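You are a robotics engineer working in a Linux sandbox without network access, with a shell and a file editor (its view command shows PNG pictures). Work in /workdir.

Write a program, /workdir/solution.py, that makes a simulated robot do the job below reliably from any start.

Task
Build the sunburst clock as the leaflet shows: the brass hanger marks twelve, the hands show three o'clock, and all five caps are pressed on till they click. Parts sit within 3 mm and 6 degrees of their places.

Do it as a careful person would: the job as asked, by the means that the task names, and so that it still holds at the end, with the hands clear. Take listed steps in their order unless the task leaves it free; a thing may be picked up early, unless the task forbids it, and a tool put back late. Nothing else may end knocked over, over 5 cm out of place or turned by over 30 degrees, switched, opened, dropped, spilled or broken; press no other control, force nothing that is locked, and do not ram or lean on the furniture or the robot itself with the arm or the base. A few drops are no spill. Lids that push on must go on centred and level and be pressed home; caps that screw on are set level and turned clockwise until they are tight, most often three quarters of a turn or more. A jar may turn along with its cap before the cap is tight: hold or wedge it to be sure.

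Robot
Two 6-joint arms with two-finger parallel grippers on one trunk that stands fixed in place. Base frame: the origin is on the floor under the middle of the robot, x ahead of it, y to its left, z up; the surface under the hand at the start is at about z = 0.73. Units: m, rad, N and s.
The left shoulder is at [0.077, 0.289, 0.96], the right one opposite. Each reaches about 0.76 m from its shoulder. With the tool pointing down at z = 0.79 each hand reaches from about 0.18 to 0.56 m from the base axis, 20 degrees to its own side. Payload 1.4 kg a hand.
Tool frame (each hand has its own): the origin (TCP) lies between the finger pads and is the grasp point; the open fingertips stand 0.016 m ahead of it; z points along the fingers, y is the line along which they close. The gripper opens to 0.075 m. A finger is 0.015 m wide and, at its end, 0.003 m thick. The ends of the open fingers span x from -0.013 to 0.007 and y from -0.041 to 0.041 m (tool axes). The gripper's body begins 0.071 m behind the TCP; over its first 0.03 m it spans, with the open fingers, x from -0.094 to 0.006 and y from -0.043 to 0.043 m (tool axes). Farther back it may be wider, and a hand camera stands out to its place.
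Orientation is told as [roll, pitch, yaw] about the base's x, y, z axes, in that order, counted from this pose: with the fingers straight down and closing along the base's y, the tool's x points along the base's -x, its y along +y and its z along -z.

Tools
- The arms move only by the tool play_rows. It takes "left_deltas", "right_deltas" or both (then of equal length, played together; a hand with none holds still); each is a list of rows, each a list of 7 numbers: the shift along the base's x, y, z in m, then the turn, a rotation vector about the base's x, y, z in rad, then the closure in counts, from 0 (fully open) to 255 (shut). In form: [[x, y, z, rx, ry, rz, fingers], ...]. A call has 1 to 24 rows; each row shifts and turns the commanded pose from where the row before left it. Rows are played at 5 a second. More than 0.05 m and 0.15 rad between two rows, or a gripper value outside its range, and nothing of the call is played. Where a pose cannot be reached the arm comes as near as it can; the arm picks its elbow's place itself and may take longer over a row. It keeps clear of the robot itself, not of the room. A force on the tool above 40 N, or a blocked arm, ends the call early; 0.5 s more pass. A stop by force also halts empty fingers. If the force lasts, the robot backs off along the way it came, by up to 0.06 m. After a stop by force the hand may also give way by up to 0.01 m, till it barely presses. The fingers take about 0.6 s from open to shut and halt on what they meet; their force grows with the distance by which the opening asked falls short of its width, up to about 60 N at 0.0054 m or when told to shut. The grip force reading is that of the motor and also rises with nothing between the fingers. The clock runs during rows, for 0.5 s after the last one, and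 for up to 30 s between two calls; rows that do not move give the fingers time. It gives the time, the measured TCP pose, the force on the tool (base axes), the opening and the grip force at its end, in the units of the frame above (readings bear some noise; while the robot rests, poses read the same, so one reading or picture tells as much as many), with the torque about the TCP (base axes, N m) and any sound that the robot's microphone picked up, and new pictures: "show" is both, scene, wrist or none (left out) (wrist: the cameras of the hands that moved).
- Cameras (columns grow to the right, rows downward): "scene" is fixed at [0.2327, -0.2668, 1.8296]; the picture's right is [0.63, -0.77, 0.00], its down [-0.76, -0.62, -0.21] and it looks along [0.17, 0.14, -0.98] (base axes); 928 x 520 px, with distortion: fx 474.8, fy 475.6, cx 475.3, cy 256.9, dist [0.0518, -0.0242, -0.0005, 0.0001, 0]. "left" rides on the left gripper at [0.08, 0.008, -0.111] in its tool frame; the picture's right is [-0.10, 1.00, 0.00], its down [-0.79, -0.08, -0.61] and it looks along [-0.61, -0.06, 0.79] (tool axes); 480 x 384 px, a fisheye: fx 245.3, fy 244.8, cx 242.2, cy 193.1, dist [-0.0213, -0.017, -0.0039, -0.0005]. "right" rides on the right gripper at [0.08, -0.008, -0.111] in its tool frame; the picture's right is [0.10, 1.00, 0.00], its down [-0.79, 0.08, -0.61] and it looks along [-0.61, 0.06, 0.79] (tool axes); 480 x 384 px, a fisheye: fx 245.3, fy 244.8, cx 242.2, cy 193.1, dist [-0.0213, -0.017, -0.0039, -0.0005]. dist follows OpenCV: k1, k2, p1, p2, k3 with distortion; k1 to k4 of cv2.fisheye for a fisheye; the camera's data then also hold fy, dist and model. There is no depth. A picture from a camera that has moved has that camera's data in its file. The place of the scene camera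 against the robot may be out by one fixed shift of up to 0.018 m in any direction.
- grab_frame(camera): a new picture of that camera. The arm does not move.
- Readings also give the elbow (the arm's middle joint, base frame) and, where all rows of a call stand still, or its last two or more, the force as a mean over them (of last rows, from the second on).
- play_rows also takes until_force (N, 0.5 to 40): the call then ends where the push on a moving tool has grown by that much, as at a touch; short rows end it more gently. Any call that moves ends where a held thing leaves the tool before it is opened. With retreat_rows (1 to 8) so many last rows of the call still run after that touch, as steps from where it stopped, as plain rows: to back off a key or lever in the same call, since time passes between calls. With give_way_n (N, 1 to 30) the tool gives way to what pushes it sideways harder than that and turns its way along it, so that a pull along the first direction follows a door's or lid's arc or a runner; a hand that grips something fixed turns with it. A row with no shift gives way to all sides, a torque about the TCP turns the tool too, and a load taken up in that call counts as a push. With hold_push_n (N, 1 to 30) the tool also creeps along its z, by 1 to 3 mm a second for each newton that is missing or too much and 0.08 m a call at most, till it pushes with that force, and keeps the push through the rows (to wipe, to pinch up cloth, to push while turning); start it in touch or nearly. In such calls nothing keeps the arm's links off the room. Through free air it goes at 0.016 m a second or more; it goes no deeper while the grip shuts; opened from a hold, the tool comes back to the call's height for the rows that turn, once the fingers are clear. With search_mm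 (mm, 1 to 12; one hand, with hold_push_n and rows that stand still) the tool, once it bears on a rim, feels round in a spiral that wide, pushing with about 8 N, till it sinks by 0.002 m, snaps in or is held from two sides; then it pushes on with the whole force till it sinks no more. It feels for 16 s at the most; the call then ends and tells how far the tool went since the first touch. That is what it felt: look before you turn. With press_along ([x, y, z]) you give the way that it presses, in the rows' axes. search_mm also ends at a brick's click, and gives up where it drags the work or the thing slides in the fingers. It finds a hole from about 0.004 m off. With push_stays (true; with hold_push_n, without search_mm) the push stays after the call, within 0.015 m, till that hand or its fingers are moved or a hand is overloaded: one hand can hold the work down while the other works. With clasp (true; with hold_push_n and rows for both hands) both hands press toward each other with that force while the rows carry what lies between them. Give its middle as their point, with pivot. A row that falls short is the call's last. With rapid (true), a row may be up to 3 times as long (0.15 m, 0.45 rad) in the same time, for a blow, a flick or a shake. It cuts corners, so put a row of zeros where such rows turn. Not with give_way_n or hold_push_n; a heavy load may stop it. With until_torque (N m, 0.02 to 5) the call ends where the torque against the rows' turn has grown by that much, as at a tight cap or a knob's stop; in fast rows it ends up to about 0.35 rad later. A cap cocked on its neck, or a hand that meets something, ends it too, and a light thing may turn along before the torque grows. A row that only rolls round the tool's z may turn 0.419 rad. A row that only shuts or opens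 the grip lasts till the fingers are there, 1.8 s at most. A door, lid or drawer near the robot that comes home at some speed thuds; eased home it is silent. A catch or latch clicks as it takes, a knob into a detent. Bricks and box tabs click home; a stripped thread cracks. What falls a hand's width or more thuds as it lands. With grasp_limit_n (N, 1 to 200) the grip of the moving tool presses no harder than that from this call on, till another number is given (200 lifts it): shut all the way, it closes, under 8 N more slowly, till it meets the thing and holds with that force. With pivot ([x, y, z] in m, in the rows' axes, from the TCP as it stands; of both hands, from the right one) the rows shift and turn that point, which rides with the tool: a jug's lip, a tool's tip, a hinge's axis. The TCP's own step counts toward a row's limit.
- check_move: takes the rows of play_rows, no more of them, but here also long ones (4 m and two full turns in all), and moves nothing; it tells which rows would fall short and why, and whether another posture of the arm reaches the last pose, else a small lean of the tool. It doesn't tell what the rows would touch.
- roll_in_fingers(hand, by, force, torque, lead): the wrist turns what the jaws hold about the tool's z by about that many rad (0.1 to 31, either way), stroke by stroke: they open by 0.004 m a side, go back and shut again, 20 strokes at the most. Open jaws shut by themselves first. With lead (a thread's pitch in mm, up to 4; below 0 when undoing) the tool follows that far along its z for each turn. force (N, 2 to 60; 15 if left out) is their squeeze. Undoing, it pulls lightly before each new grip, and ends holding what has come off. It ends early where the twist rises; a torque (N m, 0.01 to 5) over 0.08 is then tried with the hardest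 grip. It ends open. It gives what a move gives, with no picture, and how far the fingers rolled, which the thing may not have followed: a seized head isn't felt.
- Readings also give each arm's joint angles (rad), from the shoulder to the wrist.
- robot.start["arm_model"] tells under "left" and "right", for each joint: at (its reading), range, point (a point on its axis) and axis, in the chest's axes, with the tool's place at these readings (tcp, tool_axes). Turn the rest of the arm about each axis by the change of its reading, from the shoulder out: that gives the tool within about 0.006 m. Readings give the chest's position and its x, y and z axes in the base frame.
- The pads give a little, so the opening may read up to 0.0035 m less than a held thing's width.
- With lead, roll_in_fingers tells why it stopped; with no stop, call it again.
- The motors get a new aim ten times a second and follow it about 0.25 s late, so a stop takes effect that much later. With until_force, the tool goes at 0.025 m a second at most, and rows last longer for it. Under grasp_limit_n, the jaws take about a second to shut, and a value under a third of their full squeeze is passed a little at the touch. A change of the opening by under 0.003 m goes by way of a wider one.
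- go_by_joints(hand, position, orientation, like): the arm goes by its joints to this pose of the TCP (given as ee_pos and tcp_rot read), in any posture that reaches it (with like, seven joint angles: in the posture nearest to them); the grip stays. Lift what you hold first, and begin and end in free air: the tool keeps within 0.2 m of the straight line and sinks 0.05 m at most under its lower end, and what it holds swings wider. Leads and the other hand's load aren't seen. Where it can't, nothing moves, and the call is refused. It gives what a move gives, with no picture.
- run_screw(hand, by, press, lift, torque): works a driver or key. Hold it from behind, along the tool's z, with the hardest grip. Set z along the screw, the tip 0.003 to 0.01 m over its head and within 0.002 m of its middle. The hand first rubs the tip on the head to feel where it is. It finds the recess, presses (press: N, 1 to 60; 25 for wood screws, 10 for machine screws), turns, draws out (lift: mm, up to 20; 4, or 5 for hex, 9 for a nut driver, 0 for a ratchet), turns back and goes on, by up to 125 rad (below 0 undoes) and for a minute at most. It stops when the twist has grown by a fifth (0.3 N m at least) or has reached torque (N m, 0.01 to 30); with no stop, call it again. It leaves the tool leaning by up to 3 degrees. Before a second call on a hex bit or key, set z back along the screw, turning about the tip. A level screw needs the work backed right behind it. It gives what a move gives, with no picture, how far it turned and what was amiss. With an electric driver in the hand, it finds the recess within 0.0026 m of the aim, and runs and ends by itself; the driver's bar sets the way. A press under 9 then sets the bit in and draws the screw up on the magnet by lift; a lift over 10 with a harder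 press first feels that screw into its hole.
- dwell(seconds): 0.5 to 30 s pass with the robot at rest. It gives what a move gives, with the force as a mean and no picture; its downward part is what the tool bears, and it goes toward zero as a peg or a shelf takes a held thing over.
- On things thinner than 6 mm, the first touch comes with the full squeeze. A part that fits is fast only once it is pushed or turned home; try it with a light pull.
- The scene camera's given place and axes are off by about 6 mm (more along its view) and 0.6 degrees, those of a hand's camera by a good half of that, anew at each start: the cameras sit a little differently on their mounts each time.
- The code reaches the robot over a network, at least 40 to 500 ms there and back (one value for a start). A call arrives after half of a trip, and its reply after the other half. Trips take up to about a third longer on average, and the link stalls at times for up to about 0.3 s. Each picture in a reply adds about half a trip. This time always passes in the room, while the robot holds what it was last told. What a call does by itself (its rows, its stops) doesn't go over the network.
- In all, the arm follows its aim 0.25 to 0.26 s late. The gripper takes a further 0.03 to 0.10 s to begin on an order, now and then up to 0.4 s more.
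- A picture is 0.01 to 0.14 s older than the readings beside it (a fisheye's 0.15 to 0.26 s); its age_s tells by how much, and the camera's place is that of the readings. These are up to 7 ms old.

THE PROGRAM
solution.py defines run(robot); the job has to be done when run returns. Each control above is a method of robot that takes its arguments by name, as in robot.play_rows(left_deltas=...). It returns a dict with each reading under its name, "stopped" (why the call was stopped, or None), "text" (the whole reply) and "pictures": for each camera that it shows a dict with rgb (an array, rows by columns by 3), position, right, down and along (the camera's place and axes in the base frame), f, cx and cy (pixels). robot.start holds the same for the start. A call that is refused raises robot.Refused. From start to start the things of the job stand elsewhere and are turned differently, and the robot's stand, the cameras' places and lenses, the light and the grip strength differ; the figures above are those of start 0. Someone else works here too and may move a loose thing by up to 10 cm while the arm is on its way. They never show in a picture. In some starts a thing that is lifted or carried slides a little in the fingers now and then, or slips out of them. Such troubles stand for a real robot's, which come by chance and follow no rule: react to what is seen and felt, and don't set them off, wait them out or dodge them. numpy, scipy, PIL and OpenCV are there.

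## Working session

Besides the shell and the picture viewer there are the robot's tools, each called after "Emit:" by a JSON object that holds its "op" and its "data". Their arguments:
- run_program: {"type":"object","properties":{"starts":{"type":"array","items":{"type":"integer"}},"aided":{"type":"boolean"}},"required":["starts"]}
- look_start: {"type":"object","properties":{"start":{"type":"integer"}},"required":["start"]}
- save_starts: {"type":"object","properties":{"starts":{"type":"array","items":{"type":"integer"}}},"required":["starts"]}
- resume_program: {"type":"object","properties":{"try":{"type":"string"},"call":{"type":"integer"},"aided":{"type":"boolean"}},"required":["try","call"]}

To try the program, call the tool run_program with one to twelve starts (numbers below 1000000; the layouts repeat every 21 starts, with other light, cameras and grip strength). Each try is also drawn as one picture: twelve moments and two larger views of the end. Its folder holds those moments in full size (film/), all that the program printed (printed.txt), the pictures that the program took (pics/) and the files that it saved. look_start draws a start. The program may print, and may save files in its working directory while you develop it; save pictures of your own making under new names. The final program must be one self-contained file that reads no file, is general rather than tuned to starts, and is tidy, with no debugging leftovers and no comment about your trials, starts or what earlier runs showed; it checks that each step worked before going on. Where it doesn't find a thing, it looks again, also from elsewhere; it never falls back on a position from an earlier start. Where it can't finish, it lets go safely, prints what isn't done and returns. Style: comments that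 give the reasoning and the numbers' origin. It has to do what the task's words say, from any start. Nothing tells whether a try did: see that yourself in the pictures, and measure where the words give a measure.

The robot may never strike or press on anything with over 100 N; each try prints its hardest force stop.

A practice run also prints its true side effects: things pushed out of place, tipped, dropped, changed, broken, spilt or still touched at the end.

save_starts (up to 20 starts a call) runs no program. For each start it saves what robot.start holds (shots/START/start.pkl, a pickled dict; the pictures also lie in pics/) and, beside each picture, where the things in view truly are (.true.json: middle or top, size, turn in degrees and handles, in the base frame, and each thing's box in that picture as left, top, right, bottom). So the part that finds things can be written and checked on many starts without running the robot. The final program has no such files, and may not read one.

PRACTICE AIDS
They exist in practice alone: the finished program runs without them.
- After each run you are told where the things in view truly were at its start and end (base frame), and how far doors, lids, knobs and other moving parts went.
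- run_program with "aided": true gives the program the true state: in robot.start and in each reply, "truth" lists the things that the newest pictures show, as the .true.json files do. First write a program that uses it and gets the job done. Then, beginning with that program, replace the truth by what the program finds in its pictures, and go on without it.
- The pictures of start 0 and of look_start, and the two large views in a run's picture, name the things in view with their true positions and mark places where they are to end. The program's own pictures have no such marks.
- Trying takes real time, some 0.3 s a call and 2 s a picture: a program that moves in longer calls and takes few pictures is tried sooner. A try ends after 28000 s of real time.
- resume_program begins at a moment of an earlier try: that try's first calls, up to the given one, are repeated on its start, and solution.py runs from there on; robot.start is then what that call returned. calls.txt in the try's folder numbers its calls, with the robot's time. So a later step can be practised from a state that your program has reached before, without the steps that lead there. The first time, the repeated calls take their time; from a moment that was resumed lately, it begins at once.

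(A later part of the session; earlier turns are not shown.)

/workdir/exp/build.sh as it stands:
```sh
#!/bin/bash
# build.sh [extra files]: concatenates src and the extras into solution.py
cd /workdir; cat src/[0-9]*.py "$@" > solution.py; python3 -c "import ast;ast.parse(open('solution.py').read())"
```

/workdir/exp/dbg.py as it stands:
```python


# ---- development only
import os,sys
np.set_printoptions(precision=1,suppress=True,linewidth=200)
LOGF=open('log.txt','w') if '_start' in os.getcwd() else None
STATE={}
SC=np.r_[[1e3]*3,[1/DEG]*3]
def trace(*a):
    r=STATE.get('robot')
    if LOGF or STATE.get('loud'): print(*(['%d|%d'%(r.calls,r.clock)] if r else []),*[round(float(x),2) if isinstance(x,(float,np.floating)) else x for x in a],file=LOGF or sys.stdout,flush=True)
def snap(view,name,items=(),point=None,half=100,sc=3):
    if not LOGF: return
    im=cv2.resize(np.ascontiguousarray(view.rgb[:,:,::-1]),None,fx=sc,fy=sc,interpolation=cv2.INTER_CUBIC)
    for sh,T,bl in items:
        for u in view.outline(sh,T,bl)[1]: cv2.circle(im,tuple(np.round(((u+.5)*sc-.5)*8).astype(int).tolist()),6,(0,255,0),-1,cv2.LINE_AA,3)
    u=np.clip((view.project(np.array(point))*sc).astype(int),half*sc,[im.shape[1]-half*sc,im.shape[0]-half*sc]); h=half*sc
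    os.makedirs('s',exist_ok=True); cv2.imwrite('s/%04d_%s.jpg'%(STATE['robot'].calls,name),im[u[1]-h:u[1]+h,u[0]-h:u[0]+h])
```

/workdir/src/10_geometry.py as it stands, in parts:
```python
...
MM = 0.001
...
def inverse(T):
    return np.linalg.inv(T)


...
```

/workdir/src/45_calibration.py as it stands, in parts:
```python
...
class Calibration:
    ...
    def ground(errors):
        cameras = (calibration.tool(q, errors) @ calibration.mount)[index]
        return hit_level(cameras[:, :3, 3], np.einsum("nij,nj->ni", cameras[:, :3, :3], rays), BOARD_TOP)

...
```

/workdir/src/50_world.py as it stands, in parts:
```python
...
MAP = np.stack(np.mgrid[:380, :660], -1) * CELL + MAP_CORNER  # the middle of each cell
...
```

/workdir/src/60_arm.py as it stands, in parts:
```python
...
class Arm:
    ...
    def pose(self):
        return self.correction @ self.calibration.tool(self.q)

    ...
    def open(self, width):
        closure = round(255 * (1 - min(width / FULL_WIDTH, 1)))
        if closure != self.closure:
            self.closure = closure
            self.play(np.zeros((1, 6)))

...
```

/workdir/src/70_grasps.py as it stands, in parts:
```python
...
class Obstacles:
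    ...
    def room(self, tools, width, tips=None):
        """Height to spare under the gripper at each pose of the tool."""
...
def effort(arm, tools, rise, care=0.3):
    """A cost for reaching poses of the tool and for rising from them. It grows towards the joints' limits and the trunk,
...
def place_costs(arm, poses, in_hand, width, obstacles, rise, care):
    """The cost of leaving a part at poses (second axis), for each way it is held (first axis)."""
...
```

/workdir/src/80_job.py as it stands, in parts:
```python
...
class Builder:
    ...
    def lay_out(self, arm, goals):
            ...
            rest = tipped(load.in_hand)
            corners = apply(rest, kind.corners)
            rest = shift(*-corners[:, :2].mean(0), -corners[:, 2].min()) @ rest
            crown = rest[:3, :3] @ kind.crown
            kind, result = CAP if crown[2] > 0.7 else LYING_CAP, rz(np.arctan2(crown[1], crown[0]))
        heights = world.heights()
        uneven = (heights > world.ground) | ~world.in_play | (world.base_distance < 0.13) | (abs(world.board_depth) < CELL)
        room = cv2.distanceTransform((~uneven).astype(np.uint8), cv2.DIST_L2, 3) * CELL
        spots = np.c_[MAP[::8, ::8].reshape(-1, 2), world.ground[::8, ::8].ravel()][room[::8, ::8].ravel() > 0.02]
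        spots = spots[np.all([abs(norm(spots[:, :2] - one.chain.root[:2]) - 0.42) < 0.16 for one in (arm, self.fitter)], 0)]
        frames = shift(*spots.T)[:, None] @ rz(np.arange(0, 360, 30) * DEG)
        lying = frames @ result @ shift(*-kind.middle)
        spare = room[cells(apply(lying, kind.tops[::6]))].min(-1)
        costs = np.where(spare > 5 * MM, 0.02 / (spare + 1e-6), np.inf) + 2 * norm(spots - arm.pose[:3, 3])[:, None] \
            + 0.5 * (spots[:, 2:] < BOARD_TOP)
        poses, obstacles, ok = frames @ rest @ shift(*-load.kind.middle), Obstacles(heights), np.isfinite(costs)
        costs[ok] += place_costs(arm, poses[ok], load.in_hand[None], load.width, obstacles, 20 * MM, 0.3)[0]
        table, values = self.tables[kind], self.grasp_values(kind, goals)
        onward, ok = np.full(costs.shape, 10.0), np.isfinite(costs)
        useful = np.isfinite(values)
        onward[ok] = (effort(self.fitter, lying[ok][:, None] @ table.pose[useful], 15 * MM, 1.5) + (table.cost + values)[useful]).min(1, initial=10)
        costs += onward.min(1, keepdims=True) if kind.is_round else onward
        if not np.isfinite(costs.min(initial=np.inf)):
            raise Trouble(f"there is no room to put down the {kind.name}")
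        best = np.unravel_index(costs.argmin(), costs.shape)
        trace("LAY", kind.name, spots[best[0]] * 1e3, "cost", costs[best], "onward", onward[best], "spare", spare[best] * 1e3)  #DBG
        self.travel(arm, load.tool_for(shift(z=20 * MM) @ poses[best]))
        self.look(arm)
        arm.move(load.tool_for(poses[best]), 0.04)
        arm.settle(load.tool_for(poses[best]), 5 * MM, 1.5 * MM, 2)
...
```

```bash
cd /workdir; cat > exp/ed.py <<'E'
def sub(path,a,b,n=1):
    s=open(path).read(); assert s.count(a)>=1,(path,a[:60]); open(path,'w').write(s.replace(a,b,n))
def between(path,a,b,new):
    s=open(path).read(); i=s.index(a); j=s.index(b,i); open(path,'w').write(s[:i]+new+s[j:])
G,KI,SH,M,V,C,W,A,R,J=['/workdir/src/'+n+'.py' for n in '10_geometry 20_kinematics 30_shapes 35_models 40_vision 45_calibration 50_world 60_arm 70_grasps 80_job'.split()]
E
cd exp; python3 - <<'E'
from ed import *
sub(J,'''        onward[ok] = (effort(self.fitter, lying[ok][:, None] @ table.pose[useful], 15 * MM, 1.5) + (table.cost + values)[useful]).min(1, initial=10)
''','''        picks = place_costs(self.fitter, lying[ok], inverse(table.pose[useful]), table.width[useful] + 6 * MM, obstacles, 15 * MM, 1.5)
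        onward[ok] = (picks + (table.cost + values)[useful, None]).min(0, initial=10)
''')
sub(J,'spots = np.c_[MAP[::8, ::8].reshape(-1, 2), world.ground[::8, ::8].ravel()][room[::8, ::8].ravel() > 0.02]','spots = np.dstack([MAP, world.ground])[::10, ::10][room[::10, ::10] > 0.02]')
E
cd ..; exp/build.sh exp/dbg.py; cd exp; OMP_NUM_THREADS=1 timeout 550 python3 mock.py 2 4 5 7 10 12 16 18 19 2>&1 | cut -c1-330 | tail -30
```

```text
2 calls 421 clock 1204 cpu 8  r1F r1F r1F l9L r1F r1F r1F l5L r1F r9L r1F r1F r2F l5L r1F r6L r1F r1F r2F r4L r4L r1F l5L r1F r2F r1F r3F l5L l4L r1F
DRAG walnut wedge [666. -23. 736.] [-19.  46.   0.] 0.0 1.69
DRAG rosette [ 649. -143.  734.] [ -0. -65.   0.] 0.0 1.0
4 calls 452 clock 1294 cpu 9  r1F r1F l6L r1F r8L r1F r1F r1F r1F r4F r1F r1F l5L r1FD l10L r1F l5L l4L r1F l5L r1F l5L r1F l5L r2FD r7F r2F r4F l5L r1F
DRAG maple wedge [ 687. -550.  737.] [-35.  35.   0.] 0.0 1.84
5 calls 463 clock 1335 cpu 9  r1F r1F r2F r6L r1F r1F r3F l8L r1FD r12L r1F r1F r1F l5L r1F l5L r2F r1F l5L l4L r1F r6L r1F r10L r1F r1F r2F r6L r1F l10L l5L r1F
7 calls 408 clock 1156 cpu 8  r1F r1F l5L r1F r8L r1F r1F r1F r1F r2F r1F r1F r1F l5L r2F r1F r1F r2F l5L l4L l4L r2F r7L r1F r2F r6L r1F r4L r1F
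DRAG lying cap [659. -88. 737.] [ -0. -65.   0.] 0.0 1.24
10 calls 465 clock 1316 cpu 10  r1F r1F r1F l16L r1F r1F r1F r2F l5L r1F r1F r1F r1F l5L r1F r4L r4L r1F l5L r1F r5L r4L r1F r8L r4L r1F r2F r3F r7L r1FD r12L r4L r1F
12 calls 414 clock 1176 cpu 8  r1F r1F l5L r1F r10L r1F r1F r2F r3F l16L r1F r1F r1F r1F r9L r1F r1F r3F r4L r4L r1F l5L r1F r6L r1F r1F r3F r6L r1F
DRAG maple wedge [ 681. -591.  737.] [-23.  55.   0.] 0.0 1.91
16 calls 474 clock 1369 cpu 9  r1F r1F r1F l5L r1F l5L r1F r7L r1F l12L r2FD r8L r1F r1F r1F r2F l6L r2F r2F r4L r4L r1F l5L r1F l6L r2F r1F r2F r4F r13L r4L r4L r1F
18 calls 362 clock 1012 cpu 6  r1F r1F r2F l7L r1F r1F r1F r1F r6L r1F r1F r1F r1F r7L r1F r1F r1F r2F r2F r2F r1F r2F r4L r4L r1F
DRAG rosette [ 739. -446.  733.] [-60.  25.   0.] 0.0 2.12
19 calls 457 clock 1299 cpu 9  r1F r1F r3F r5L r1F r1F r1F l5L r1F r6L r1F r1F l5L r1F l5L r1F r13L r1F r1F r4F l5L r1F r7L r1FD r6L r1F r2F r4F l15L l4L r5L r1F
```

Emit:
{"op": "run_program", "data": {"starts": [3,24,1,5,16,4,2,7,10,19,9,12], "aided": true}}

```text
start 3: the program ran to its end; ended at 548 s after 281 calls; force stops 0; side effects: none; picture: runs/019_start3/film.png
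truly, at the start (base frame, m): padauk clock wedge middle [0.289, -0.23, 0.742], turned 25.0 degrees; maple clock wedge middle [0.277, -0.373, 0.737], turned 87.0 degrees; walnut clock wedge middle [0.305, -0.015, 0.743], turned -21.0 degrees; padauk clock wedge middle [0.501, -0.416, 0.746], turned -87.0 degrees; maple clock wedge middle [0.544, 0.092, 0.746], turned -63.0 degrees; walnut clock wedge middle [0.394, -0.65, 0.737], turned -153.0 degrees; padauk clock wedge middle [0.286, 0.096, 0.737], turned 96.0 degrees; maple clock wedge middle [0.483, -0.536, 0.746], turned 180.0 degrees; walnut clock wedge middle [0.451, 0.089, 0.746], turned -73.0 degrees; padauk clock wedge middle [0.381, -0.397, 0.746], turned -116.0 degrees; maple clock wedge middle [0.433, 0.227, 0.741], turned -180.0 degrees; walnut clock wedge middle [0.53, -0.615, 0.737], turned -16.0 degrees; clock rosette middle [0.655, -0.302, 0.735], turned -68.0 degrees; short hour hand middle [0.565, -0.418, 0.75], turned -90.0 degrees; long minute hand middle [0.597, -0.518, 0.75], turned -90.0 degrees; brass clock cap middle [0.407, -0.039, 0.745], turned 124.0 degrees
truly, at the end (base frame, m): padauk clock wedge middle [0.289, -0.23, 0.742], turned 25.0 degrees; maple clock wedge middle [0.434, -0.24, 0.768], turned -120.0 degrees; walnut clock wedge middle [0.492, -0.24, 0.768], turned -60.0 degrees; padauk clock wedge middle [0.405, -0.19, 0.768], turned -179.0 degrees; maple clock wedge middle [0.544, 0.092, 0.746], turned -63.0 degrees; walnut clock wedge middle [0.414, -0.219, 0.768], turned -149.0 degrees; padauk clock wedge middle [0.522, -0.189, 0.768], turned 0.0 degrees; maple clock wedge middle [0.514, -0.218, 0.768], turned -30.0 degrees; walnut clock wedge middle [0.451, 0.089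, 0.746], turned -73.0 degrees; padauk clock wedge middle [0.463, -0.248, 0.768], turned -90.0 degrees; maple clock wedge middle [0.434, 0.227, 0.741], turned -179.0 degrees; walnut clock wedge middle [0.53, -0.615, 0.737], turned -16.0 degrees; clock rosette middle [0.655, -0.302, 0.735], turned -68.0 degrees; short hour hand middle [0.565, -0.418, 0.75], turned -90.0 degrees; long minute hand middle [0.597, -0.518, 0.75], turned -90.0 degrees; brass clock cap middle [0.407, -0.039, 0.745], turned 124.0 degrees
cpu 21

start 24: the program ran to its end; ended at 869 s after 443 calls; force stops 0; side effects: none; picture: runs/019_start24/film.png
truly, at the start (base frame, m): padauk clock wedge middle [0.289, -0.23, 0.742], turned 25.0 degrees; maple clock wedge middle [0.277, -0.373, 0.737], turned 87.0 degrees; walnut clock wedge middle [0.305, -0.015, 0.743], turned -21.0 degrees; padauk clock wedge middle [0.501, -0.416, 0.746], turned -87.0 degrees; maple clock wedge middle [0.544, 0.092, 0.746], turned -63.0 degrees; walnut clock wedge middle [0.394, -0.65, 0.737], turned -153.0 degrees; padauk clock wedge middle [0.286, 0.096, 0.737], turned 96.0 degrees; maple clock wedge middle [0.483, -0.536, 0.746], turned 180.0 degrees; walnut clock wedge middle [0.451, 0.089, 0.746], turned -73.0 degrees; padauk clock wedge middle [0.381, -0.397, 0.746], turned -116.0 degrees; maple clock wedge middle [0.433, 0.227, 0.741], turned -180.0 degrees; walnut clock wedge middle [0.53, -0.615, 0.737], turned -16.0 degrees; clock rosette middle [0.655, -0.302, 0.735], turned -68.0 degrees; short hour hand middle [0.565, -0.418, 0.75], turned -90.0 degrees; long minute hand middle [0.597, -0.518, 0.75], turned -90.0 degrees; brass clock cap middle [0.407, -0.039, 0.745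], turned 124.0 degrees
truly, at the end (base frame, m): padauk clock wedge middle [0.289, -0.23, 0.742], turned 25.0 degrees; maple clock wedge middle [0.413, -0.162, 0.768], turned 150.0 degrees; walnut clock wedge middle [0.434, -0.14, 0.768], turned 120.0 degrees; padauk clock wedge middle [0.463, -0.132, 0.768], turned 90.0 degrees; maple clock wedge middle [0.544, 0.092, 0.746], turned -63.0 degrees; walnut clock wedge middle [0.513, -0.162, 0.768], turned 31.0 degrees; padauk clock wedge middle [0.521, -0.191, 0.768], turned 1.0 degrees; maple clock wedge middle [0.491, -0.139, 0.768], turned 60.0 degrees; walnut clock wedge middle [0.397, 0.21, 0.746], turned 87.0 degrees; padauk clock wedge middle [0.404, -0.191, 0.768], turned -180.0 degrees; maple clock wedge middle [0.444, 0.257, 0.737], turned 149.0 degrees; walnut clock wedge middle [0.62, -0.639, 0.737], turned -15.0 degrees; clock rosette middle [0.655, -0.302, 0.735], turned -68.0 degrees; short hour hand middle [0.565, -0.418, 0.75], turned -90.0 degrees; long minute hand middle [0.597, -0.518, 0.75], turned -90.0 degrees; brass clock cap middle [0.407, -0.039, 0.745], turned 124.0 degrees
the fingers missed the walnut wedge
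the fingers missed the walnut wedge
the fingers missed the walnut wedge
the right arm stopped: stopped in row 1 (right hand): the held thing left the tool; the commanded pose is now the measured one
the fingers missed the walnut wedge
the right arm stopped: stopped in row 1 (right hand): the held thing left the tool; the commanded pose is now the measured one
cpu 33

start 1: the program ran to its end; ended at 457 s after 287 calls; force stops 0; side effects: none; picture: runs/019_start1/film.png
truly, at the start (base frame, m): padauk clock wedge middle [0.3, -0.105, 0.74], turned 85.0 degrees; maple clock wedge middle [0.32, -0.53, 0.745], turned -171.0 degrees; walnut clock wedge middle [0.363, 0.021, 0.746], turned -88.0 degrees; padauk clock wedge middle [0.696, -0.496, 0.737], turned 27.0 degrees; maple clock wedge middle [0.528, 0.242, 0.742], turned 66.0 degrees; walnut clock wedge middle [0.377, -0.368, 0.746], turned 0.0 degrees; padauk clock wedge middle [0.415, 0.244, 0.742], turned -71.0 degrees; maple clock wedge middle [0.503, -0.599, 0.744], turned 35.0 degrees; walnut clock wedge middle [0.508, 0.036, 0.746], turned -57.0 degrees; padauk clock wedge middle [0.377, -0.452, 0.746], turned 180.0 degrees; maple clock wedge middle [0.692, 0.127, 0.737], turned -34.0 degrees; walnut clock wedge middle [0.661, -0.362, 0.737], turned -86.0 degrees; clock rosette middle [0.647, -0.279, 0.74], turned 2.0 degrees; short hour hand middle [0.565, -0.418, 0.75], turned -90.0 degrees; long minute hand middle [0.597, -0.518, 0.75], turned -90.0 degrees; brass clock cap middle [0.612, 0.201, 0.745], turned -155.0 degrees
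truly, at the end (base frame, m): padauk clock wedge middle [0.3, -0.105, 0.74], turned 85.0 degrees; maple clock wedge middle [0.32, -0.53, 0.745], turned -171.0 degrees; walnut clock wedge middle [0.363, 0.021, 0.746], turned -88.0 degrees; padauk clock wedge middle [0.71, -0.498, 0.737], turned 33.0 degrees; maple clock wedge middle [0.528, 0.242, 0.742], turned 66.0 degrees; walnut clock wedge middle [0.377, -0.368, 0.746], turned 0.0 degrees; padauk clock wedge middle [0.415, 0.244, 0.742], turned -71.0 degrees; maple clock wedge middle [0.503, -0.599, 0.744], turned 35.0 degrees; walnut clock wedge middle [0.508, 0.036, 0.746], turned -57.0 degrees; padauk clock wedge middle [0.377, -0.452, 0.746], turned 180.0 degrees; maple clock wedge middle [0.692, 0.127, 0.737], turned -34.0 degrees; walnut clock wedge middle [0.661, -0.362, 0.737], turned -86.0 degrees; clock rosette middle [0.647, -0.279, 0.74], turned 2.0 degrees; short hour hand middle [0.565, -0.418, 0.75], turned -90.0 degrees; long minute hand middle [0.597, -0.518, 0.75], turned -90.0 degrees; brass clock cap middle [0.412, -0.043, 0.745], turned -153.0 degrees
 pose is now the measured one
the right arm stopped: stopped in row 11 (right hand): the arm was blocked (hand on something outside); the commanded pose is now the measured one
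the right arm stopped: stopped in row 5 (right hand): the arm was blocked (hand on something outside); the commanded pose is now the measured one
the right arm stopped: stopped in row 11 (right hand): the arm was blocked (hand on something outside); the commanded pose is now the measured one
the right arm stopped: stopped in row 11 (right hand): the arm was blocked (hand on something outside); the commanded pose is now the measured one
the right arm stopped: stopped in row 11 (right hand): the arm was blocked (hand on something outside); the commanded pose is now the measured one
the right arm stopped: stopped in row 11 (right hand): the arm was blocked (hand on something outside); the commanded pose is now the measured one
the right arm stopped: stopped in row 11 (right hand): the arm was blocked (hand on something outside); the commanded pose is now the measured one
the right arm stopped: stopped in row 11 (right hand): the arm was blocked (hand on something outside); the commanded pose is now the measured one
the right arm stopped: stopped in row 11 (right hand): the arm was blocked (hand on something outside); the commanded pose is now the measured one
the right arm stopped: stopped in row 11 (right hand): the arm was blocked (hand on something outside); the commanded pose is now the measured one
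the right arm stopped: stopped in row 11 (right hand): the arm was blocked (hand on something outside); the commanded pose is now the measured one
the right arm stopped: stopped in row 11 (right hand): the arm was blocked (hand on something outside); the commanded pose is now the measured one
the right arm stopped: stopped in row 11 (right hand): the arm was blocked (hand on something outside); the commanded pose is now the measured one
the right arm stopped: stopped in row 11 (right hand): the arm was blocked (hand on something outside); the commanded pose is now the measured one
the right arm stopped: stopped in row 11 (right hand): the arm was blocked (hand on something outside); the commanded pose is now the measured one
the right arm stopped: stopped in row 11 (right hand): the arm was blocked (hand on something outside); the commanded pose is now the measured one
Not done: padauk wedge at 12
Not done: padauk wedge at 3
Not done: maple wedge at 1
Not done: walnut wedge at 2
cpu 24

start 5: the program ran to its end; ended at 609 s after 286 calls; force stops 0; side effects: none; picture: runs/019_start5/film.png
truly, at the start (base frame, m): padauk clock wedge middle [0.277, 0.124, 0.737], turned 61.0 degrees; maple clock wedge middle [0.354, -0.522, 0.746], turned 53.0 degrees; walnut clock wedge middle [0.368, 0.304, 0.737], turned -124.0 degrees; padauk clock wedge middle [0.49, -0.623, 0.742], turned 87.0 degrees; maple clock wedge middle [0.687, 0.113, 0.737], turned -177.0 degrees; walnut clock wedge middle [0.335, -0.407, 0.746], turned -10.0 degrees; padauk clock wedge middle [0.465, -0.004, 0.746], turned 180.0 degrees; maple clock wedge middle [0.683, -0.564, 0.737], turned 83.0 degrees; walnut clock wedge middle [0.51, 0.219, 0.745], turned 102.0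 degrees; padauk clock wedge middle [0.381, -0.629, 0.737], turned 7.0 degrees; maple clock wedge middle [0.414, 0.089, 0.746], turned -24.0 degrees; walnut clock wedge middle [0.475, -0.409, 0.746], turned 98.0 degrees; clock rosette middle [0.297, -0.274, 0.735], turned 7.0 degrees; short hour hand middle [0.565, -0.418, 0.75], turned -90.0 degrees; long minute hand middle [0.597, -0.518, 0.75], turned -90.0 degrees; brass clock cap middle [0.543, 0.054, 0.745], turned -31.0 degrees
truly, at the end (base frame, m): padauk clock wedge middle [0.277, 0.124, 0.737], turned 61.0 degrees; maple clock wedge middle [0.354, -0.522, 0.746], turned 53.0 degrees; walnut clock wedge middle [0.368, 0.304, 0.737], turned -124.0 degrees; padauk clock wedge middle [0.463, -0.248, 0.768], turned -90.0 degrees; maple clock wedge middle [0.687, 0.113, 0.737], turned -177.0 degrees; walnut clock wedge middle [0.335, -0.407, 0.746], turned -10.0 degrees; padauk clock wedge middle [0.521, -0.19, 0.768], turned 0.0 degrees; maple clock wedge middle [0.684, -0.564, 0.737], turned 83.0 degrees; walnut clock wedge middle [0.51, 0.219, 0.745], turned 102.0 degrees; padauk clock wedge middle [0.381, -0.629, 0.737], turned 7.0 degrees; maple clock wedge middle [0.414, 0.089, 0.746], turned -24.0 degrees; walnut clock wedge middle [0.475, -0.409, 0.746], turned 98.0 degrees; clock rosette middle [0.297, -0.274, 0.735], turned 7.0 degrees; short hour hand middle [0.565, -0.418, 0.75], turned -90.0 degrees; long minute hand middle [0.597, -0.518, 0.75], turned -90.0 degrees; brass clock cap middle [0.543, 0.054, 0.745], turned -31.0 degrees
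the right arm stopped: stopped in row 5 (right hand): the arm was blocked (hand on something outside); the commanded pose is now the measured one
the right arm stopped: stopped in row 10 (right hand): the arm was blocked (hand on something outside); the commanded pose is now the measured one
the right arm stopped: stopped in row 5 (right hand): the arm was blocked (hand on something outside); the commanded pose is now the measured one
the right arm stopped: stopped in row 5 (right hand): the arm was blocked (hand on something outside); the commanded pose is now the measured one
the right arm stopped: stopped in row 5 (right hand): the arm was blocked (hand on something outside); the commanded pose is now the measured one
the right arm stopped: stopped in row 5 (right hand): the arm was blocked (hand on something outside); the commanded pose is now the measured one
the right arm stopped: stopped in row 5 (right hand): the arm was blocked (hand on something outside); the commanded pose is now the measured one
the right arm stopped: stopped in row 10 (right hand): the arm was blocked (hand on something outside); the commanded pose is now the measured one
the right arm stopped: stopped in row 10 (right hand): the arm was blocked (hand on something outside); the commanded pose is now the measured one
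the right arm stopped: stopped in row 10 (right hand): the arm was blocked (hand on something outside); the commanded pose is now the measured one
the right arm stopped: stopped in row 5 (right hand): the arm was blocked (hand on something outside); the commanded pose is now the measured one
the right arm stopped: stopped in row 10 (right hand): the arm was blocked (hand on something outside); the commanded pose is now the measured one
the right arm stopped: stopped in row 5 (right hand): the arm was blocked (hand on something outside); the commanded pose is now the measured one
the right arm stopped: stopped in row 10 (right hand): the arm was blocked (hand on something outside); the commanded pose is now the measured one
the right arm stopped: stopped in row 5 (right hand): the arm was blocked (hand on something outside); the commanded pose is now the measured one
the right arm stopped: stopped in row 5 (right hand): the arm was blocked (hand on something outside); the commanded pose is now the measured one
Not done: maple wedge at 1
Not done: walnut wedge at 2
cpu 24

start 16: the program ran to its end; ended at 469 s after 286 calls; force stops 0; side effects: none; picture: runs/019_start16/film.png
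truly, at the start (base frame, m): padauk clock wedge middle [0.474, 0.007, 0.746], turned 75.0 degrees; maple clock wedge middle [0.687, -0.6, 0.737], turned 119.0 degrees; walnut clock wedge middle [0.377, -0.012, 0.746], turned 0.0 degrees; padauk clock wedge middle [0.391, -0.379, 0.746], turned 89.0 degrees; maple clock wedge middle [0.501, 0.147, 0.746], turned 23.0 degrees; walnut clock wedge middle [0.507, -0.55, 0.746], turned 46.0 degrees; padauk clock wedge middle [0.321, 0.196, 0.746], turned -25.0 degrees; maple clock wedge middle [0.652, -0.424, 0.742], turned -1.0 degrees; walnut clock wedge middle [0.444, 0.237, 0.737], turned 170.0 degrees; padauk clock wedge middle [0.324, -0.646, 0.737], turned 32.0 degrees; maple clock wedge middle [0.688, 0.068, 0.737], turned -173.0 degrees; walnut clock wedge middle [0.481, -0.372, 0.746], turned -18.0 degrees; clock rosette middle [0.307, -0.436, 0.74], turned -98.0 degrees; short hour hand middle [0.565, -0.418, 0.75], turned -90.0 degrees; long minute hand middle [0.597, -0.518, 0.75], turned -90.0 degrees; brass clock cap middle [0.651, 0.007, 0.736], turned -96.0 degrees
truly, at the end (base frame, m): padauk clock wedge middle [0.463, -0.248, 0.768], turned -90.0 degrees; maple clock wedge middle [0.689, -0.602, 0.737], turned 119.0 degrees; walnut clock wedge middle [0.377, -0.012, 0.746], turned 0.0 degrees; padauk clock wedge middle [0.391, -0.379, 0.746], turned 89.0 degrees; maple clock wedge middle [0.501, 0.147, 0.746], turned 23.0 degrees; walnut clock wedge middle [0.507, -0.55, 0.746], turned 46.0 degrees; padauk clock wedge middle [0.321, 0.196, 0.746], turned -25.0 degrees; maple clock wedge middle [0.652, -0.424, 0.742], turned -1.0 degrees; walnut clock wedge middle [0.444, 0.237, 0.737], turned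 170.0 degrees; padauk clock wedge middle [0.405, -0.19, 0.768], turned 180.0 degrees; maple clock wedge middle [0.688, 0.068, 0.737], turned -173.0 degrees; walnut clock wedge middle [0.481, -0.372, 0.746], turned -18.0 degrees; clock rosette middle [0.307, -0.436, 0.74], turned -98.0 degrees; short hour hand middle [0.565, -0.418, 0.75], turned -90.0 degrees; long minute hand middle [0.597, -0.518, 0.75], turned -90.0 degrees; brass clock cap middle [0.651, 0.007, 0.736], turned -96.0 degrees
the right arm stopped: stopped in row 11 (right hand): the arm was blocked (hand on something outside); the commanded pose is now the measured one
the right arm stopped: stopped in row 5 (right hand): the arm was blocked (hand on something outside); the commanded pose is now the measured one
the right arm stopped: stopped in row 5 (right hand): the arm was blocked (hand on something outside); the commanded pose is now the measured one
the right arm stopped: stopped in row 5 (right hand): the arm was blocked (hand on something outside); the commanded pose is now the measured one
the right arm stopped: stopped in row 5 (right hand): the arm was blocked (hand on something outside); the commanded pose is now the measured one
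the right arm stopped: stopped in row 5 (right hand): the arm was blocked (hand on something outside); the commanded pose is now the measured one
the right arm stopped: stopped in row 5 (right hand): the arm was blocked (hand on something outside); the commanded pose is now the measured one
the right arm stopped: stopped in row 11 (right hand): the arm was blocked (hand on something outside); the commanded pose is now the measured one
the right arm stopped: stopped in row 11 (right hand): the arm was blocked (hand on something outside); the commanded pose is now the measured one
the right arm stopped: stopped in row 11 (right hand): the arm was blocked (hand on something outside); the commanded pose is now the measured one
the right arm stopped: stopped in row 11 (right hand): the arm was blocked (hand on something outside); the commanded pose is now the measured one
the right arm stopped: stopped in row 11 (right hand): the arm was blocked (hand on something outside); the commanded pose is now the measured one
the right arm stopped: stopped in row 5 (right hand): the arm was blocked (hand on something outside); the commanded pose is now the measured one
the right arm stopped: stopped in row 11 (right hand): the arm was blocked (hand on something outside); the commanded pose is now the measured one
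the right arm stopped: stopped in row 5 (right hand): the arm was blocked (hand on something outside); the commanded pose is now the measured one
the right arm stopped: stopped in row 11 (right hand): the arm was blocked (hand on something outside); the commanded pose is now the measured one
Not done: maple wedge at 4
Not done: walnut wedge at 5
cpu 22

start 4: the program ran to its end; ended at 626 s after 301 calls; force stops 0; side effects: none; picture: runs/019_start4/film.png
truly, at the start (base frame, m): padauk clock wedge middle [0.648, 0.117, 0.742], turned 146.0 degrees; maple clock wedge middle [0.409, -0.458, 0.746], turned -125.0 degrees; walnut clock wedge middle [0.667, -0.033, 0.737], turned 89.0 degrees; padauk clock wedge middle [0.676, -0.478, 0.737], turned -49.0 degrees; maple clock wedge middle [0.464, -0.014, 0.746], turned -15.0 degrees; walnut clock wedge middle [0.273, -0.527, 0.737], turned 59.0 degrees; padauk clock wedge middle [0.317, 0.068, 0.746], turned 17.0 degrees; maple clock wedge middle [0.267, -0.358, 0.737], turned -79.0 degrees; walnut clock wedge middle [0.297, 0.208, 0.74], turned -64.0 degrees; padauk clock wedge middle [0.415, -0.627, 0.742], turned 69.0 degrees; maple clock wedge middle [0.483, 0.072, 0.746], turned 0.0 degrees; walnut clock wedge middle [0.483, -0.368, 0.746], turned 180.0 degrees; clock rosette middle [0.65, -0.145, 0.735], turned -172.0 degrees; short hour hand middle [0.565, -0.418, 0.75], turned -90.0 degrees; long minute hand middle [0.597, -0.518, 0.75], turned -90.0 degrees; brass clock cap middle [0.379, 0.223, 0.736], turned 131.0 degrees
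truly, at the end (base frame, m): padauk clock wedge middle [0.463, -0.132, 0.768], turned 90.0 degrees; maple clock wedge middle [0.409, -0.458, 0.746], turned -125.0 degrees; walnut clock wedge middle [0.671, 0.056, 0.737], turned -80.0 degrees; padauk clock wedge middle [0.404, -0.19, 0.768], turned -180.0 degrees; maple clock wedge middle [0.413, -0.162, 0.768], turned 150.0 degrees; walnut clock wedge middle [0.273, -0.527, 0.737], turned 59.0 degrees; padauk clock wedge middle [0.317, 0.068, 0.746], turned 17.0 degrees; maple clock wedge middle [0.267, -0.358, 0.737], turned -79.0 degrees; walnut clock wedge middle [0.297, 0.208, 0.74], turned -64.0 degrees; padauk clock wedge middle [0.415, -0.627, 0.742], turned 68.0 degrees; maple clock wedge middle [0.483, 0.072, 0.746], turned 0.0 degrees; walnut clock wedge middle [0.434, -0.14, 0.768], turned 120.0 degrees; clock rosette middle [0.463, -0.19, 0.779], turned 172.0 degrees; short hour hand middle [0.565, -0.418, 0.75], turned -90.0 degrees; long minute hand middle [0.597, -0.518, 0.75], turned -90.0 degrees; brass clock cap middle [0.379, 0.223, 0.736], turned 131.0 degrees
there is no room to put down the padauk wedge
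there is no room to put down the padauk wedge
cpu 22

start 2: the program ran to its end; ended at 377 s after 205 calls; force stops 0; side effects: none; picture: runs/019_start2/film.png
truly, at the start (base frame, m): padauk clock wedge middle [0.708, 0.157, 0.737], turned 130.0 degrees; maple clock wedge middle [0.3, -0.59, 0.741], turned -18.0 degrees; walnut clock wedge middle [0.628, 0.002, 0.746], turned -147.0 degrees; padauk clock wedge middle [0.489, -0.381, 0.746], turned -29.0 degrees; maple clock wedge middle [0.51, 0.231, 0.743], turned 136.0 degrees; walnut clock wedge middle [0.377, -0.368, 0.746], turned 0.0 degrees; padauk clock wedge middle [0.34, -0.007, 0.746], turned 97.0 degrees; maple clock wedge middle [0.667, -0.447, 0.737], turned -109.0 degrees; walnut clock wedge middle [0.384, 0.196, 0.746], turned 85.0 degrees; padauk clock wedge middle [0.318, -0.451, 0.745], turned -147.0 degrees; maple clock wedge middle [0.498, -0.017, 0.746], turned -9.0 degrees; walnut clock wedge middle [0.482, -0.595, 0.745], turned -171.0 degrees; clock rosette middle [0.656, -0.247, 0.735], turned -166.0 degrees; short hour hand middle [0.565, -0.418, 0.75], turned -90.0 degrees; long minute hand middle [0.597, -0.518, 0.75], turned -90.0 degrees; brass clock cap middle [0.423, 0.128, 0.745], turned 64.0 degrees
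truly, at the end (base frame, m): padauk clock wedge middle [0.708, 0.157, 0.737], turned 130.0 degrees; maple clock wedge middle [0.3, -0.591, 0.741], turned -18.0 degrees; walnut clock wedge middle [0.628, 0.002, 0.746], turned -147.0 degrees; padauk clock wedge middle [0.463, -0.248, 0.768], turned -90.0 degrees; maple clock wedge middle [0.511, 0.232, 0.743], turned 137.0 degrees; walnut clock wedge middle [0.377, -0.368, 0.746], turned 0.0 degrees; padauk clock wedge middle [0.521, -0.19, 0.768], turned 0.0 degrees; maple clock wedge middle [0.667, -0.447, 0.737], turned -109.0 degrees; walnut clock wedge middle [0.384, 0.196, 0.746], turned 85.0 degrees; padauk clock wedge middle [0.317, -0.451, 0.745], turned -147.0 degrees; maple clock wedge middle [0.498, -0.017, 0.746], turned -9.0 degrees; walnut clock wedge middle [0.482, -0.595, 0.745], turned -171.0 degrees; clock rosette middle [0.656, -0.247, 0.735], turned -166.0 degrees; short hour hand middle [0.565, -0.418, 0.75], turned -90.0 degrees; long minute hand middle [0.597, -0.518, 0.75], turned -90.0 degrees; brass clock cap middle [0.423, 0.128, 0.745], turned 64.0 degrees
cpu 18

start 7: the program ran to its end; ended at 1100 s after 622 calls; force stops 0; side effects: clock cap is still touched; picture: runs/019_start7/film.png
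truly, at the start (base frame, m): padauk clock wedge middle [0.48, 0.277, 0.737], turned -105.0 degrees; maple clock wedge middle [0.377, -0.536, 0.746], turned 0.0 degrees; walnut clock wedge middle [0.329, -0.02, 0.747], turned -151.0 degrees; padauk clock wedge middle [0.483, -0.452, 0.746], turned 0.0 degrees; maple clock wedge middle [0.661, 0.089, 0.74], turned -123.0 degrees; walnut clock wedge middle [0.307, -0.454, 0.743], turned -176.0 degrees; padauk clock wedge middle [0.377, 0.072, 0.746], turned 180.0 degrees; maple clock wedge middle [0.393, -0.636, 0.737], turned 100.0 degrees; walnut clock wedge middle [0.439, 0.152, 0.746], turned -23.0 degrees; padauk clock wedge middle [0.51, -0.625, 0.74], turned 36.0 degrees; maple clock wedge middle [0.49, 0.016, 0.746], turned 23.0 degrees; walnut clock wedge middle [0.442, -0.362, 0.746], turned -102.0 degrees; clock rosette middle [0.632, -0.397, 0.742], turned -45.0 degrees; short hour hand middle [0.565, -0.418, 0.75], turned -90.0 degrees; long minute hand middle [0.597, -0.518, 0.75], turned -90.0 degrees; brass clock cap middle [0.574, 0.236, 0.736], turned 85.0 degrees
truly, at the end (base frame, m): padauk clock wedge middle [0.408, -0.197, 0.768], turned -173.0 degrees; maple clock wedge middle [0.377, -0.536, 0.746], turned 0.0 degrees; walnut clock wedge middle [0.326, -0.02, 0.746], turned -152.0 degrees; padauk clock wedge middle [0.459, -0.132, 0.768], turned 99.0 degrees; maple clock wedge middle [0.662, 0.089, 0.74], turned -122.0 degrees; walnut clock wedge middle [0.306, -0.454, 0.743], turned -176.0 degrees; padauk clock wedge middle [0.377, 0.072, 0.746], turned 180.0 degrees; maple clock wedge middle [0.393, -0.636, 0.737], turned 100.0 degrees; walnut clock wedge middle [0.439, 0.152,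 0.746], turned -23.0 degrees; padauk clock wedge middle [0.575, -0.612, 0.74], turned 1.0 degrees; maple clock wedge middle [0.49, 0.016, 0.746], turned 23.0 degrees; walnut clock wedge middle [0.443, -0.362, 0.746], turned -102.0 degrees; clock rosette middle [0.633, -0.397, 0.742], turned -45.0 degrees; short hour hand middle [0.565, -0.418, 0.75], turned -90.0 degrees; long minute hand middle [0.597, -0.518, 0.75], turned -90.0 degrees; brass clock cap middle [0.574, 0.236, 0.736], turned 85.0 degrees
the fingers missed the padauk wedge
the right arm stopped: out of reach
the right arm stopped: out of reach
cut off time
cpu 35

start 10: the program ran to its end; ended at 507 s after 286 calls; force stops 0; side effects: none; picture: runs/019_start10/film.png
truly, at the start (base frame, m): padauk clock wedge middle [0.679, 0.027, 0.737], turned -58.0 degrees; maple clock wedge middle [0.379, -0.747, 0.737], turned -18.0 degrees; walnut clock wedge middle [0.328, -0.105, 0.746], turned 103.0 degrees; padauk clock wedge middle [0.483, -0.552, 0.746], turned 0.0 degrees; maple clock wedge middle [0.483, 0.056, 0.746], turned 180.0 degrees; walnut clock wedge middle [0.281, -0.37, 0.737], turned 84.0 degrees; padauk clock wedge middle [0.316, -0.017, 0.744], turned 178.0 degrees; maple clock wedge middle [0.349, -0.646, 0.746], turned -160.0 degrees; walnut clock wedge middle [0.408, 0.19, 0.737], turned 167.0 degrees; padauk clock wedge middle [0.377, -0.552, 0.746], turned 180.0 degrees; maple clock wedge middle [0.51, -0.054, 0.746], turned 164.0 degrees; walnut clock wedge middle [0.483, -0.468, 0.746], turned 180.0 degrees; clock rosette middle [0.594, -0.139, 0.744], turned -4.0 degrees; short hour hand middle [0.565, -0.518, 0.75], turned -90.0 degrees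; long minute hand middle [0.597, -0.618, 0.75], turned -90.0 degrees; brass clock cap middle [0.659, -0.094, 0.736], turned 159.0 degrees
truly, at the end (base frame, m): padauk clock wedge middle [0.692, -0.014, 0.737], turned -51.0 degrees; maple clock wedge middle [0.379, -0.747, 0.737], turned -18.0 degrees; walnut clock wedge middle [0.328, -0.105, 0.746], turned 103.0 degrees; padauk clock wedge middle [0.483, -0.552, 0.746], turned 0.0 degrees; maple clock wedge middle [0.483, 0.056, 0.746], turned 180.0 degrees; walnut clock wedge middle [0.281, -0.37, 0.737], turned 84.0 degrees; padauk clock wedge middle [0.316, -0.017, 0.744], turned 178.0 degrees; maple clock wedge middle [0.349, -0.646, 0.746], turned -160.0 degrees; walnut clock wedge middle [0.408, 0.19, 0.737], turned 167.0 degrees; padauk clock wedge middle [0.377, -0.552, 0.746], turned 180.0 degrees; maple clock wedge middle [0.51, -0.054, 0.746], turned 164.0 degrees; walnut clock wedge middle [0.483, -0.468, 0.746], turned 180.0 degrees; clock rosette middle [0.594, -0.139, 0.744], turned -4.0 degrees; short hour hand middle [0.565, -0.518, 0.75], turned -90.0 degrees; long minute hand middle [0.597, -0.618, 0.75], turned -90.0 degrees; brass clock cap middle [0.659, -0.094, 0.736], turned 159.0 degrees
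de); the commanded pose is now the measured one
the right arm stopped: stopped in row 11 (right hand): the arm was blocked (hand on something outside); the commanded pose is now the measured one
the right arm stopped: stopped in row 11 (right hand): the arm was blocked (hand on something outside); the commanded pose is now the measured one
the right arm stopped: stopped in row 11 (right hand): the arm was blocked (hand on something outside); the commanded pose is now the measured one
the right arm stopped: stopped in row 5 (right hand): the arm was blocked (hand on something outside); the commanded pose is now the measured one
the right arm stopped: stopped in row 11 (right hand): the arm was blocked (hand on something outside); the commanded pose is now the measured one
the right arm stopped: stopped in row 5 (right hand): the arm was blocked (hand on something outside); the commanded pose is now the measured one
the right arm stopped: stopped in row 5 (right hand): the arm was blocked (hand on something outside); the commanded pose is now the measured one
the right arm stopped: stopped in row 11 (right hand): the arm was blocked (hand on something outside); the commanded pose is now the measured one
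the right arm stopped: stopped in row 11 (right hand): the arm was blocked (hand on something outside); the commanded pose is now the measured one
the right arm stopped: stopped in row 11 (right hand): the arm was blocked (hand on something outside); the commanded pose is now the measured one
the right arm stopped: stopped in row 11 (right hand): the arm was blocked (hand on something outside); the commanded pose is now the measured one
the right arm stopped: stopped in row 11 (right hand): the arm was blocked (hand on something outside); the commanded pose is now the measured one
the right arm stopped: stopped in row 11 (right hand): the arm was blocked (hand on something outside); the commanded pose is now the measured one
the right arm stopped: stopped in row 11 (right hand): the arm was blocked (hand on something outside); the commanded pose is now the measured one
the right arm stopped: stopped in row 11 (right hand): the arm was blocked (hand on something outside); the commanded pose is now the measured one
the right arm stopped: stopped in row 11 (right hand): the arm was blocked (hand on something outside); the commanded pose is now the measured one
Not done: padauk wedge at 12
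Not done: padauk wedge at 3
Not done: cap at 12
Not done: cap at 3
cpu 26

start 19: the program ran to its end; ended at 376 s after 216 calls; force stops 0; side effects: none; picture: runs/019_start19/film.png
truly, at the start (base frame, m): padauk clock wedge middle [0.483, -0.012, 0.746], turned 180.0 degrees; maple clock wedge middle [0.464, -0.603, 0.742], turned 8.0 degrees; walnut clock wedge middle [0.381, 0.159, 0.746], turned -17.0 degrees; padauk clock wedge middle [0.433, -0.379, 0.746], turned -178.0 degrees; maple clock wedge middle [0.265, 0.072, 0.737], turned -69.0 degrees; walnut clock wedge middle [0.64, -0.245, 0.741], turned 89.0 degrees; padauk clock wedge middle [0.377, 0.072, 0.746], turned 180.0 degrees; maple clock wedge middle [0.355, -0.621, 0.737], turned -38.0 degrees; walnut clock wedge middle [0.502, 0.26, 0.737], turned -65.0 degrees; padauk clock wedge middle [0.306, -0.406, 0.743], turned -121.0 degrees; maple clock wedge middle [0.547, 0.077, 0.746], turned 138.0 degrees; walnut clock wedge middle [0.282, -0.274, 0.74], turned 32.0 degrees; clock rosette middle [0.743, -0.439, 0.735], turned 63.0 degrees; short hour hand middle [0.565, -0.418, 0.75], turned -90.0 degrees; long minute hand middle [0.597, -0.518, 0.75], turned -90.0 degrees; brass clock cap middle [0.499, 0.151, 0.745], turned -49.0 degrees
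truly, at the end (base frame, m): padauk clock wedge middle [0.483, -0.012, 0.746], turned 180.0 degrees; maple clock wedge middle [0.464, -0.603, 0.742], turned 8.0 degrees; walnut clock wedge middle [0.381, 0.159, 0.746], turned -17.0 degrees; padauk clock wedge middle [0.433, -0.379, 0.746], turned -178.0 degrees; maple clock wedge middle [0.265, 0.072, 0.737], turned -69.0 degrees; walnut clock wedge middle [0.64, -0.245, 0.741], turned 89.0 degrees; padauk clock wedge middle [0.377, 0.072, 0.746], turned 180.0 degrees; maple clock wedge middle [0.355, -0.621, 0.737], turned -38.0 degrees; walnut clock wedge middle [0.502, 0.26, 0.737], turned -65.0 degrees; padauk clock wedge middle [0.306, -0.406, 0.743], turned -121.0 degrees; maple clock wedge middle [0.547, 0.077, 0.746], turned 138.0 degrees; walnut clock wedge middle [0.282, -0.274, 0.74], turned 32.0 degrees; clock rosette middle [0.75, -0.437, 0.735], turned 65.0 degrees; short hour hand middle [0.565, -0.418, 0.75], turned -90.0 degrees; long minute hand middle [0.597, -0.518, 0.75], turned -90.0 degrees; brass clock cap middle [0.499, 0.151, 0.745], turned -49.0 degrees
the right arm stopped: stopped in row 5 (right hand): the arm was blocked (hand on something outside); the commanded pose is now the measured one
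the right arm stopped: stopped in row 11 (right hand): the arm was blocked (hand on something outside); the commanded pose is now the measured one
the right arm stopped: stopped in row 11 (right hand): the arm was blocked (hand on something outside); the commanded pose is now the measured one
the right arm stopped: stopped in row 11 (right hand): the arm was blocked (hand on something outside); the commanded pose is now the measured one
the right arm stopped: stopped in row 11 (right hand): the arm was blocked (hand on something outside); the commanded pose is now the measured one
the right arm stopped: stopped in row 11 (right hand): the arm was blocked (hand on something outside); the commanded pose is now the measured one
the right arm stopped: stopped in row 11 (right hand): the arm was blocked (hand on something outside); the commanded pose is now the measured one
the right arm stopped: stopped in row 11 (right hand): the arm was blocked (hand on something outside); the commanded pose is now the measured one
the right arm stopped: stopped in row 5 (right hand): the arm was blocked (hand on something outside); the commanded pose is now the measured one
the right arm stopped: stopped in row 11 (right hand): the arm was blocked (hand on something outside); the commanded pose is now the measured one
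the right arm stopped: stopped in row 11 (right hand): the arm was blocked (hand on something outside); the commanded pose is now the measured one
the right arm stopped: stopped in row 11 (right hand): the arm was blocked (hand on something outside); the commanded pose is now the measured one
the right arm stopped: stopped in row 11 (right hand): the arm was blocked (hand on something outside); the commanded pose is now the measured one
the right arm stopped: stopped in row 11 (right hand): the arm was blocked (hand on something outside); the commanded pose is now the measured one
Not done: rosette on the arbor
Not done: hour hand on the arbor
Not done: minute hand on the arbor
Not done: cap on the arbor
cpu 20

start 9: the program ran to its end; ended at 320 s after 186 calls; force stops 0; side effects: none; picture: runs/019_start9/film.png
truly, at the start (base frame, m): padauk clock wedge middle [0.483, -0.012, 0.746], turned 180.0 degrees; maple clock wedge middle [0.35, -0.521, 0.746], turned 126.0 degrees; walnut clock wedge middle [0.377, -0.012, 0.746], turned 0.0 degrees; padauk clock wedge middle [0.333, -0.4, 0.746], turned 46.0 degrees; maple clock wedge middle [0.517, 0.15, 0.746], turned 38.0 degrees; walnut clock wedge middle [0.322, -0.645, 0.737], turned 80.0 degrees; padauk clock wedge middle [0.377, 0.072, 0.746], turned 180.0 degrees; maple clock wedge middle [0.468, -0.479, 0.746], turned 177.0 degrees; walnut clock wedge middle [0.337, 0.159, 0.746], turned -113.0 degrees; padauk clock wedge middle [0.498, -0.609, 0.741], turned 172.0 degrees; maple clock wedge middle [0.272, -0.133, 0.737], turned 64.0 degrees; walnut clock wedge middle [0.483, -0.368, 0.746], turned 180.0 degrees; clock rosette middle [0.659, -0.193, 0.735], turned 143.0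 degrees; short hour hand middle [0.565, -0.418, 0.75], turned -90.0 degrees; long minute hand middle [0.597, -0.518, 0.75], turned -90.0 degrees; brass clock cap middle [0.664, -0.078, 0.736], turned -76.0 degrees
truly, at the end (base frame, m): padauk clock wedge middle [0.483, -0.012, 0.746], turned 180.0 degrees; maple clock wedge middle [0.35, -0.521, 0.746], turned 126.0 degrees; walnut clock wedge middle [0.377, -0.012, 0.746], turned 0.0 degrees; padauk clock wedge middle [0.333, -0.4, 0.746], turned 46.0 degrees; maple clock wedge middle [0.517, 0.15, 0.746], turned 38.0 degrees; walnut clock wedge middle [0.322, -0.645, 0.737], turned 80.0 degrees; padauk clock wedge middle [0.377, 0.072, 0.746], turned 180.0 degrees; maple clock wedge middle [0.468, -0.479, 0.746], turned 177.0 degrees; walnut clock wedge middle [0.337, 0.159, 0.746], turned -113.0 degrees; padauk clock wedge middle [0.498, -0.609, 0.741], turned 172.0 degrees; maple clock wedge middle [0.272, -0.133, 0.737], turned 64.0 degrees; walnut clock wedge middle [0.483, -0.368, 0.746], turned 180.0 degrees; clock rosette middle [0.463, -0.19, 0.778], turned 146.0 degrees; short hour hand middle [0.463, -0.203, 0.787], turned -90.0 degrees; long minute hand middle [0.595, -0.521, 0.749], turned -68.0 degrees; brass clock cap middle [0.664, -0.078, 0.736], turned -76.0 degrees
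Not done: minute hand on the arbor
Not done: cap on the arbor
cpu 30

start 12: the program ran to its end; ended at 666 s after 326 calls; force stops 0; side effects: none; picture: runs/019_start12/film.png
truly, at the start (base frame, m): padauk clock wedge middle [0.48, 0.248, 0.737], turned -12.0 degrees; maple clock wedge middle [0.36, -0.621, 0.746], turned -39.0 degrees; walnut clock wedge middle [0.455, -0.061, 0.746], turned 151.0 degrees; padauk clock wedge middle [0.655, -0.572, 0.737], turned -94.0 degrees; maple clock wedge middle [0.678, 0.047, 0.737], turned -85.0 degrees; walnut clock wedge middle [0.377, -0.418, 0.746], turned 0.0 degrees; padauk clock wedge middle [0.285, -0.034, 0.737], turned 74.0 degrees; maple clock wedge middle [0.478, -0.66, 0.743], turned -117.0 degrees; walnut clock wedge middle [0.335, 0.142, 0.746], turned -114.0 degrees; padauk clock wedge middle [0.377, -0.502, 0.746], turned 180.0 degrees; maple clock wedge middle [0.485, 0.076, 0.746], turned -3.0 degrees; walnut clock wedge middle [0.646, -0.456, 0.74], turned 95.0 degrees; clock rosette middle [0.67, -0.084, 0.735], turned 95.0 degrees; short hour hand middle [0.565, -0.468, 0.75], turned -90.0 degrees; long minute hand middle [0.597, -0.568, 0.75], turned -90.0 degrees; brass clock cap middle [0.62, -0.021, 0.745], turned -16.0 degrees
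truly, at the end (base frame, m): padauk clock wedge middle [0.463, -0.183, 0.768], turned 90.0 degrees; maple clock wedge middle [0.36, -0.621, 0.746], turned -39.0 degrees; walnut clock wedge middle [0.455, -0.061, 0.746], turned 151.0 degrees; padauk clock wedge middle [0.677, -0.582, 0.737], turned -113.0 degrees; maple clock wedge middle [0.721, 0.021, 0.737], turned -51.0 degrees; walnut clock wedge middle [0.377, -0.418, 0.746], turned 0.0 degrees; padauk clock wedge middle [0.285, -0.034, 0.737], turned 74.0 degrees; maple clock wedge middle [0.441, -0.555, 0.746], turned -122.0 degrees; walnut clock wedge middle [0.335, 0.142, 0.746], turned -114.0 degrees; padauk clock wedge middle [0.521, -0.24, 0.768], turned 0.0 degrees; maple clock wedge middle [0.485, 0.076, 0.746], turned -3.0 degrees; walnut clock wedge middle [0.647, -0.456, 0.74], turned 95.0 degrees; clock rosette middle [0.67, -0.084, 0.735], turned 95.0 degrees; short hour hand middle [0.565, -0.468, 0.75], turned -90.0 degrees; long minute hand middle [0.601, -0.567, 0.75], turned -73.0 degrees; brass clock cap middle [0.62, -0.021, 0.745], turned -16.0 degrees
the fingers missed the maple wedge
the left arm stopped: stopped in row 5 (left hand): the arm was blocked (hand on something outside); the commanded pose is now the measured one
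the left arm stopped: stopped in row 5 (left hand): the arm was blocked (hand on something outside); the commanded pose is now the measured one
the left arm stopped: stopped in row 5 (left hand): the arm was blocked (hand on something outside); the commanded pose is now the measured one
the left arm stopped: stopped in row 5 (left hand): the arm was blocked (hand on something outside); the commanded pose is now the measured one
the left arm stopped: stopped in row 10 (left hand): the arm was blocked (hand on something outside); the commanded pose is now the measured one
the left arm stopped: stopped in row 5 (left hand): the arm was blocked (hand on something outside); the commanded pose is now the measured one
the left arm stopped: stopped in row 5 (left hand): the arm was blocked (hand on something outside); the commanded pose is now the measured one
the fingers missed the maple wedge
the fingers didn't get down beside the maple wedge
the right arm stopped: stopped in row 1 (right hand): the held thing left the tool; the commanded pose is now the measured one
Not done: maple wedge at 10
Not done: walnut wedge at 11
Not done: cap at 12
cpu 29
```

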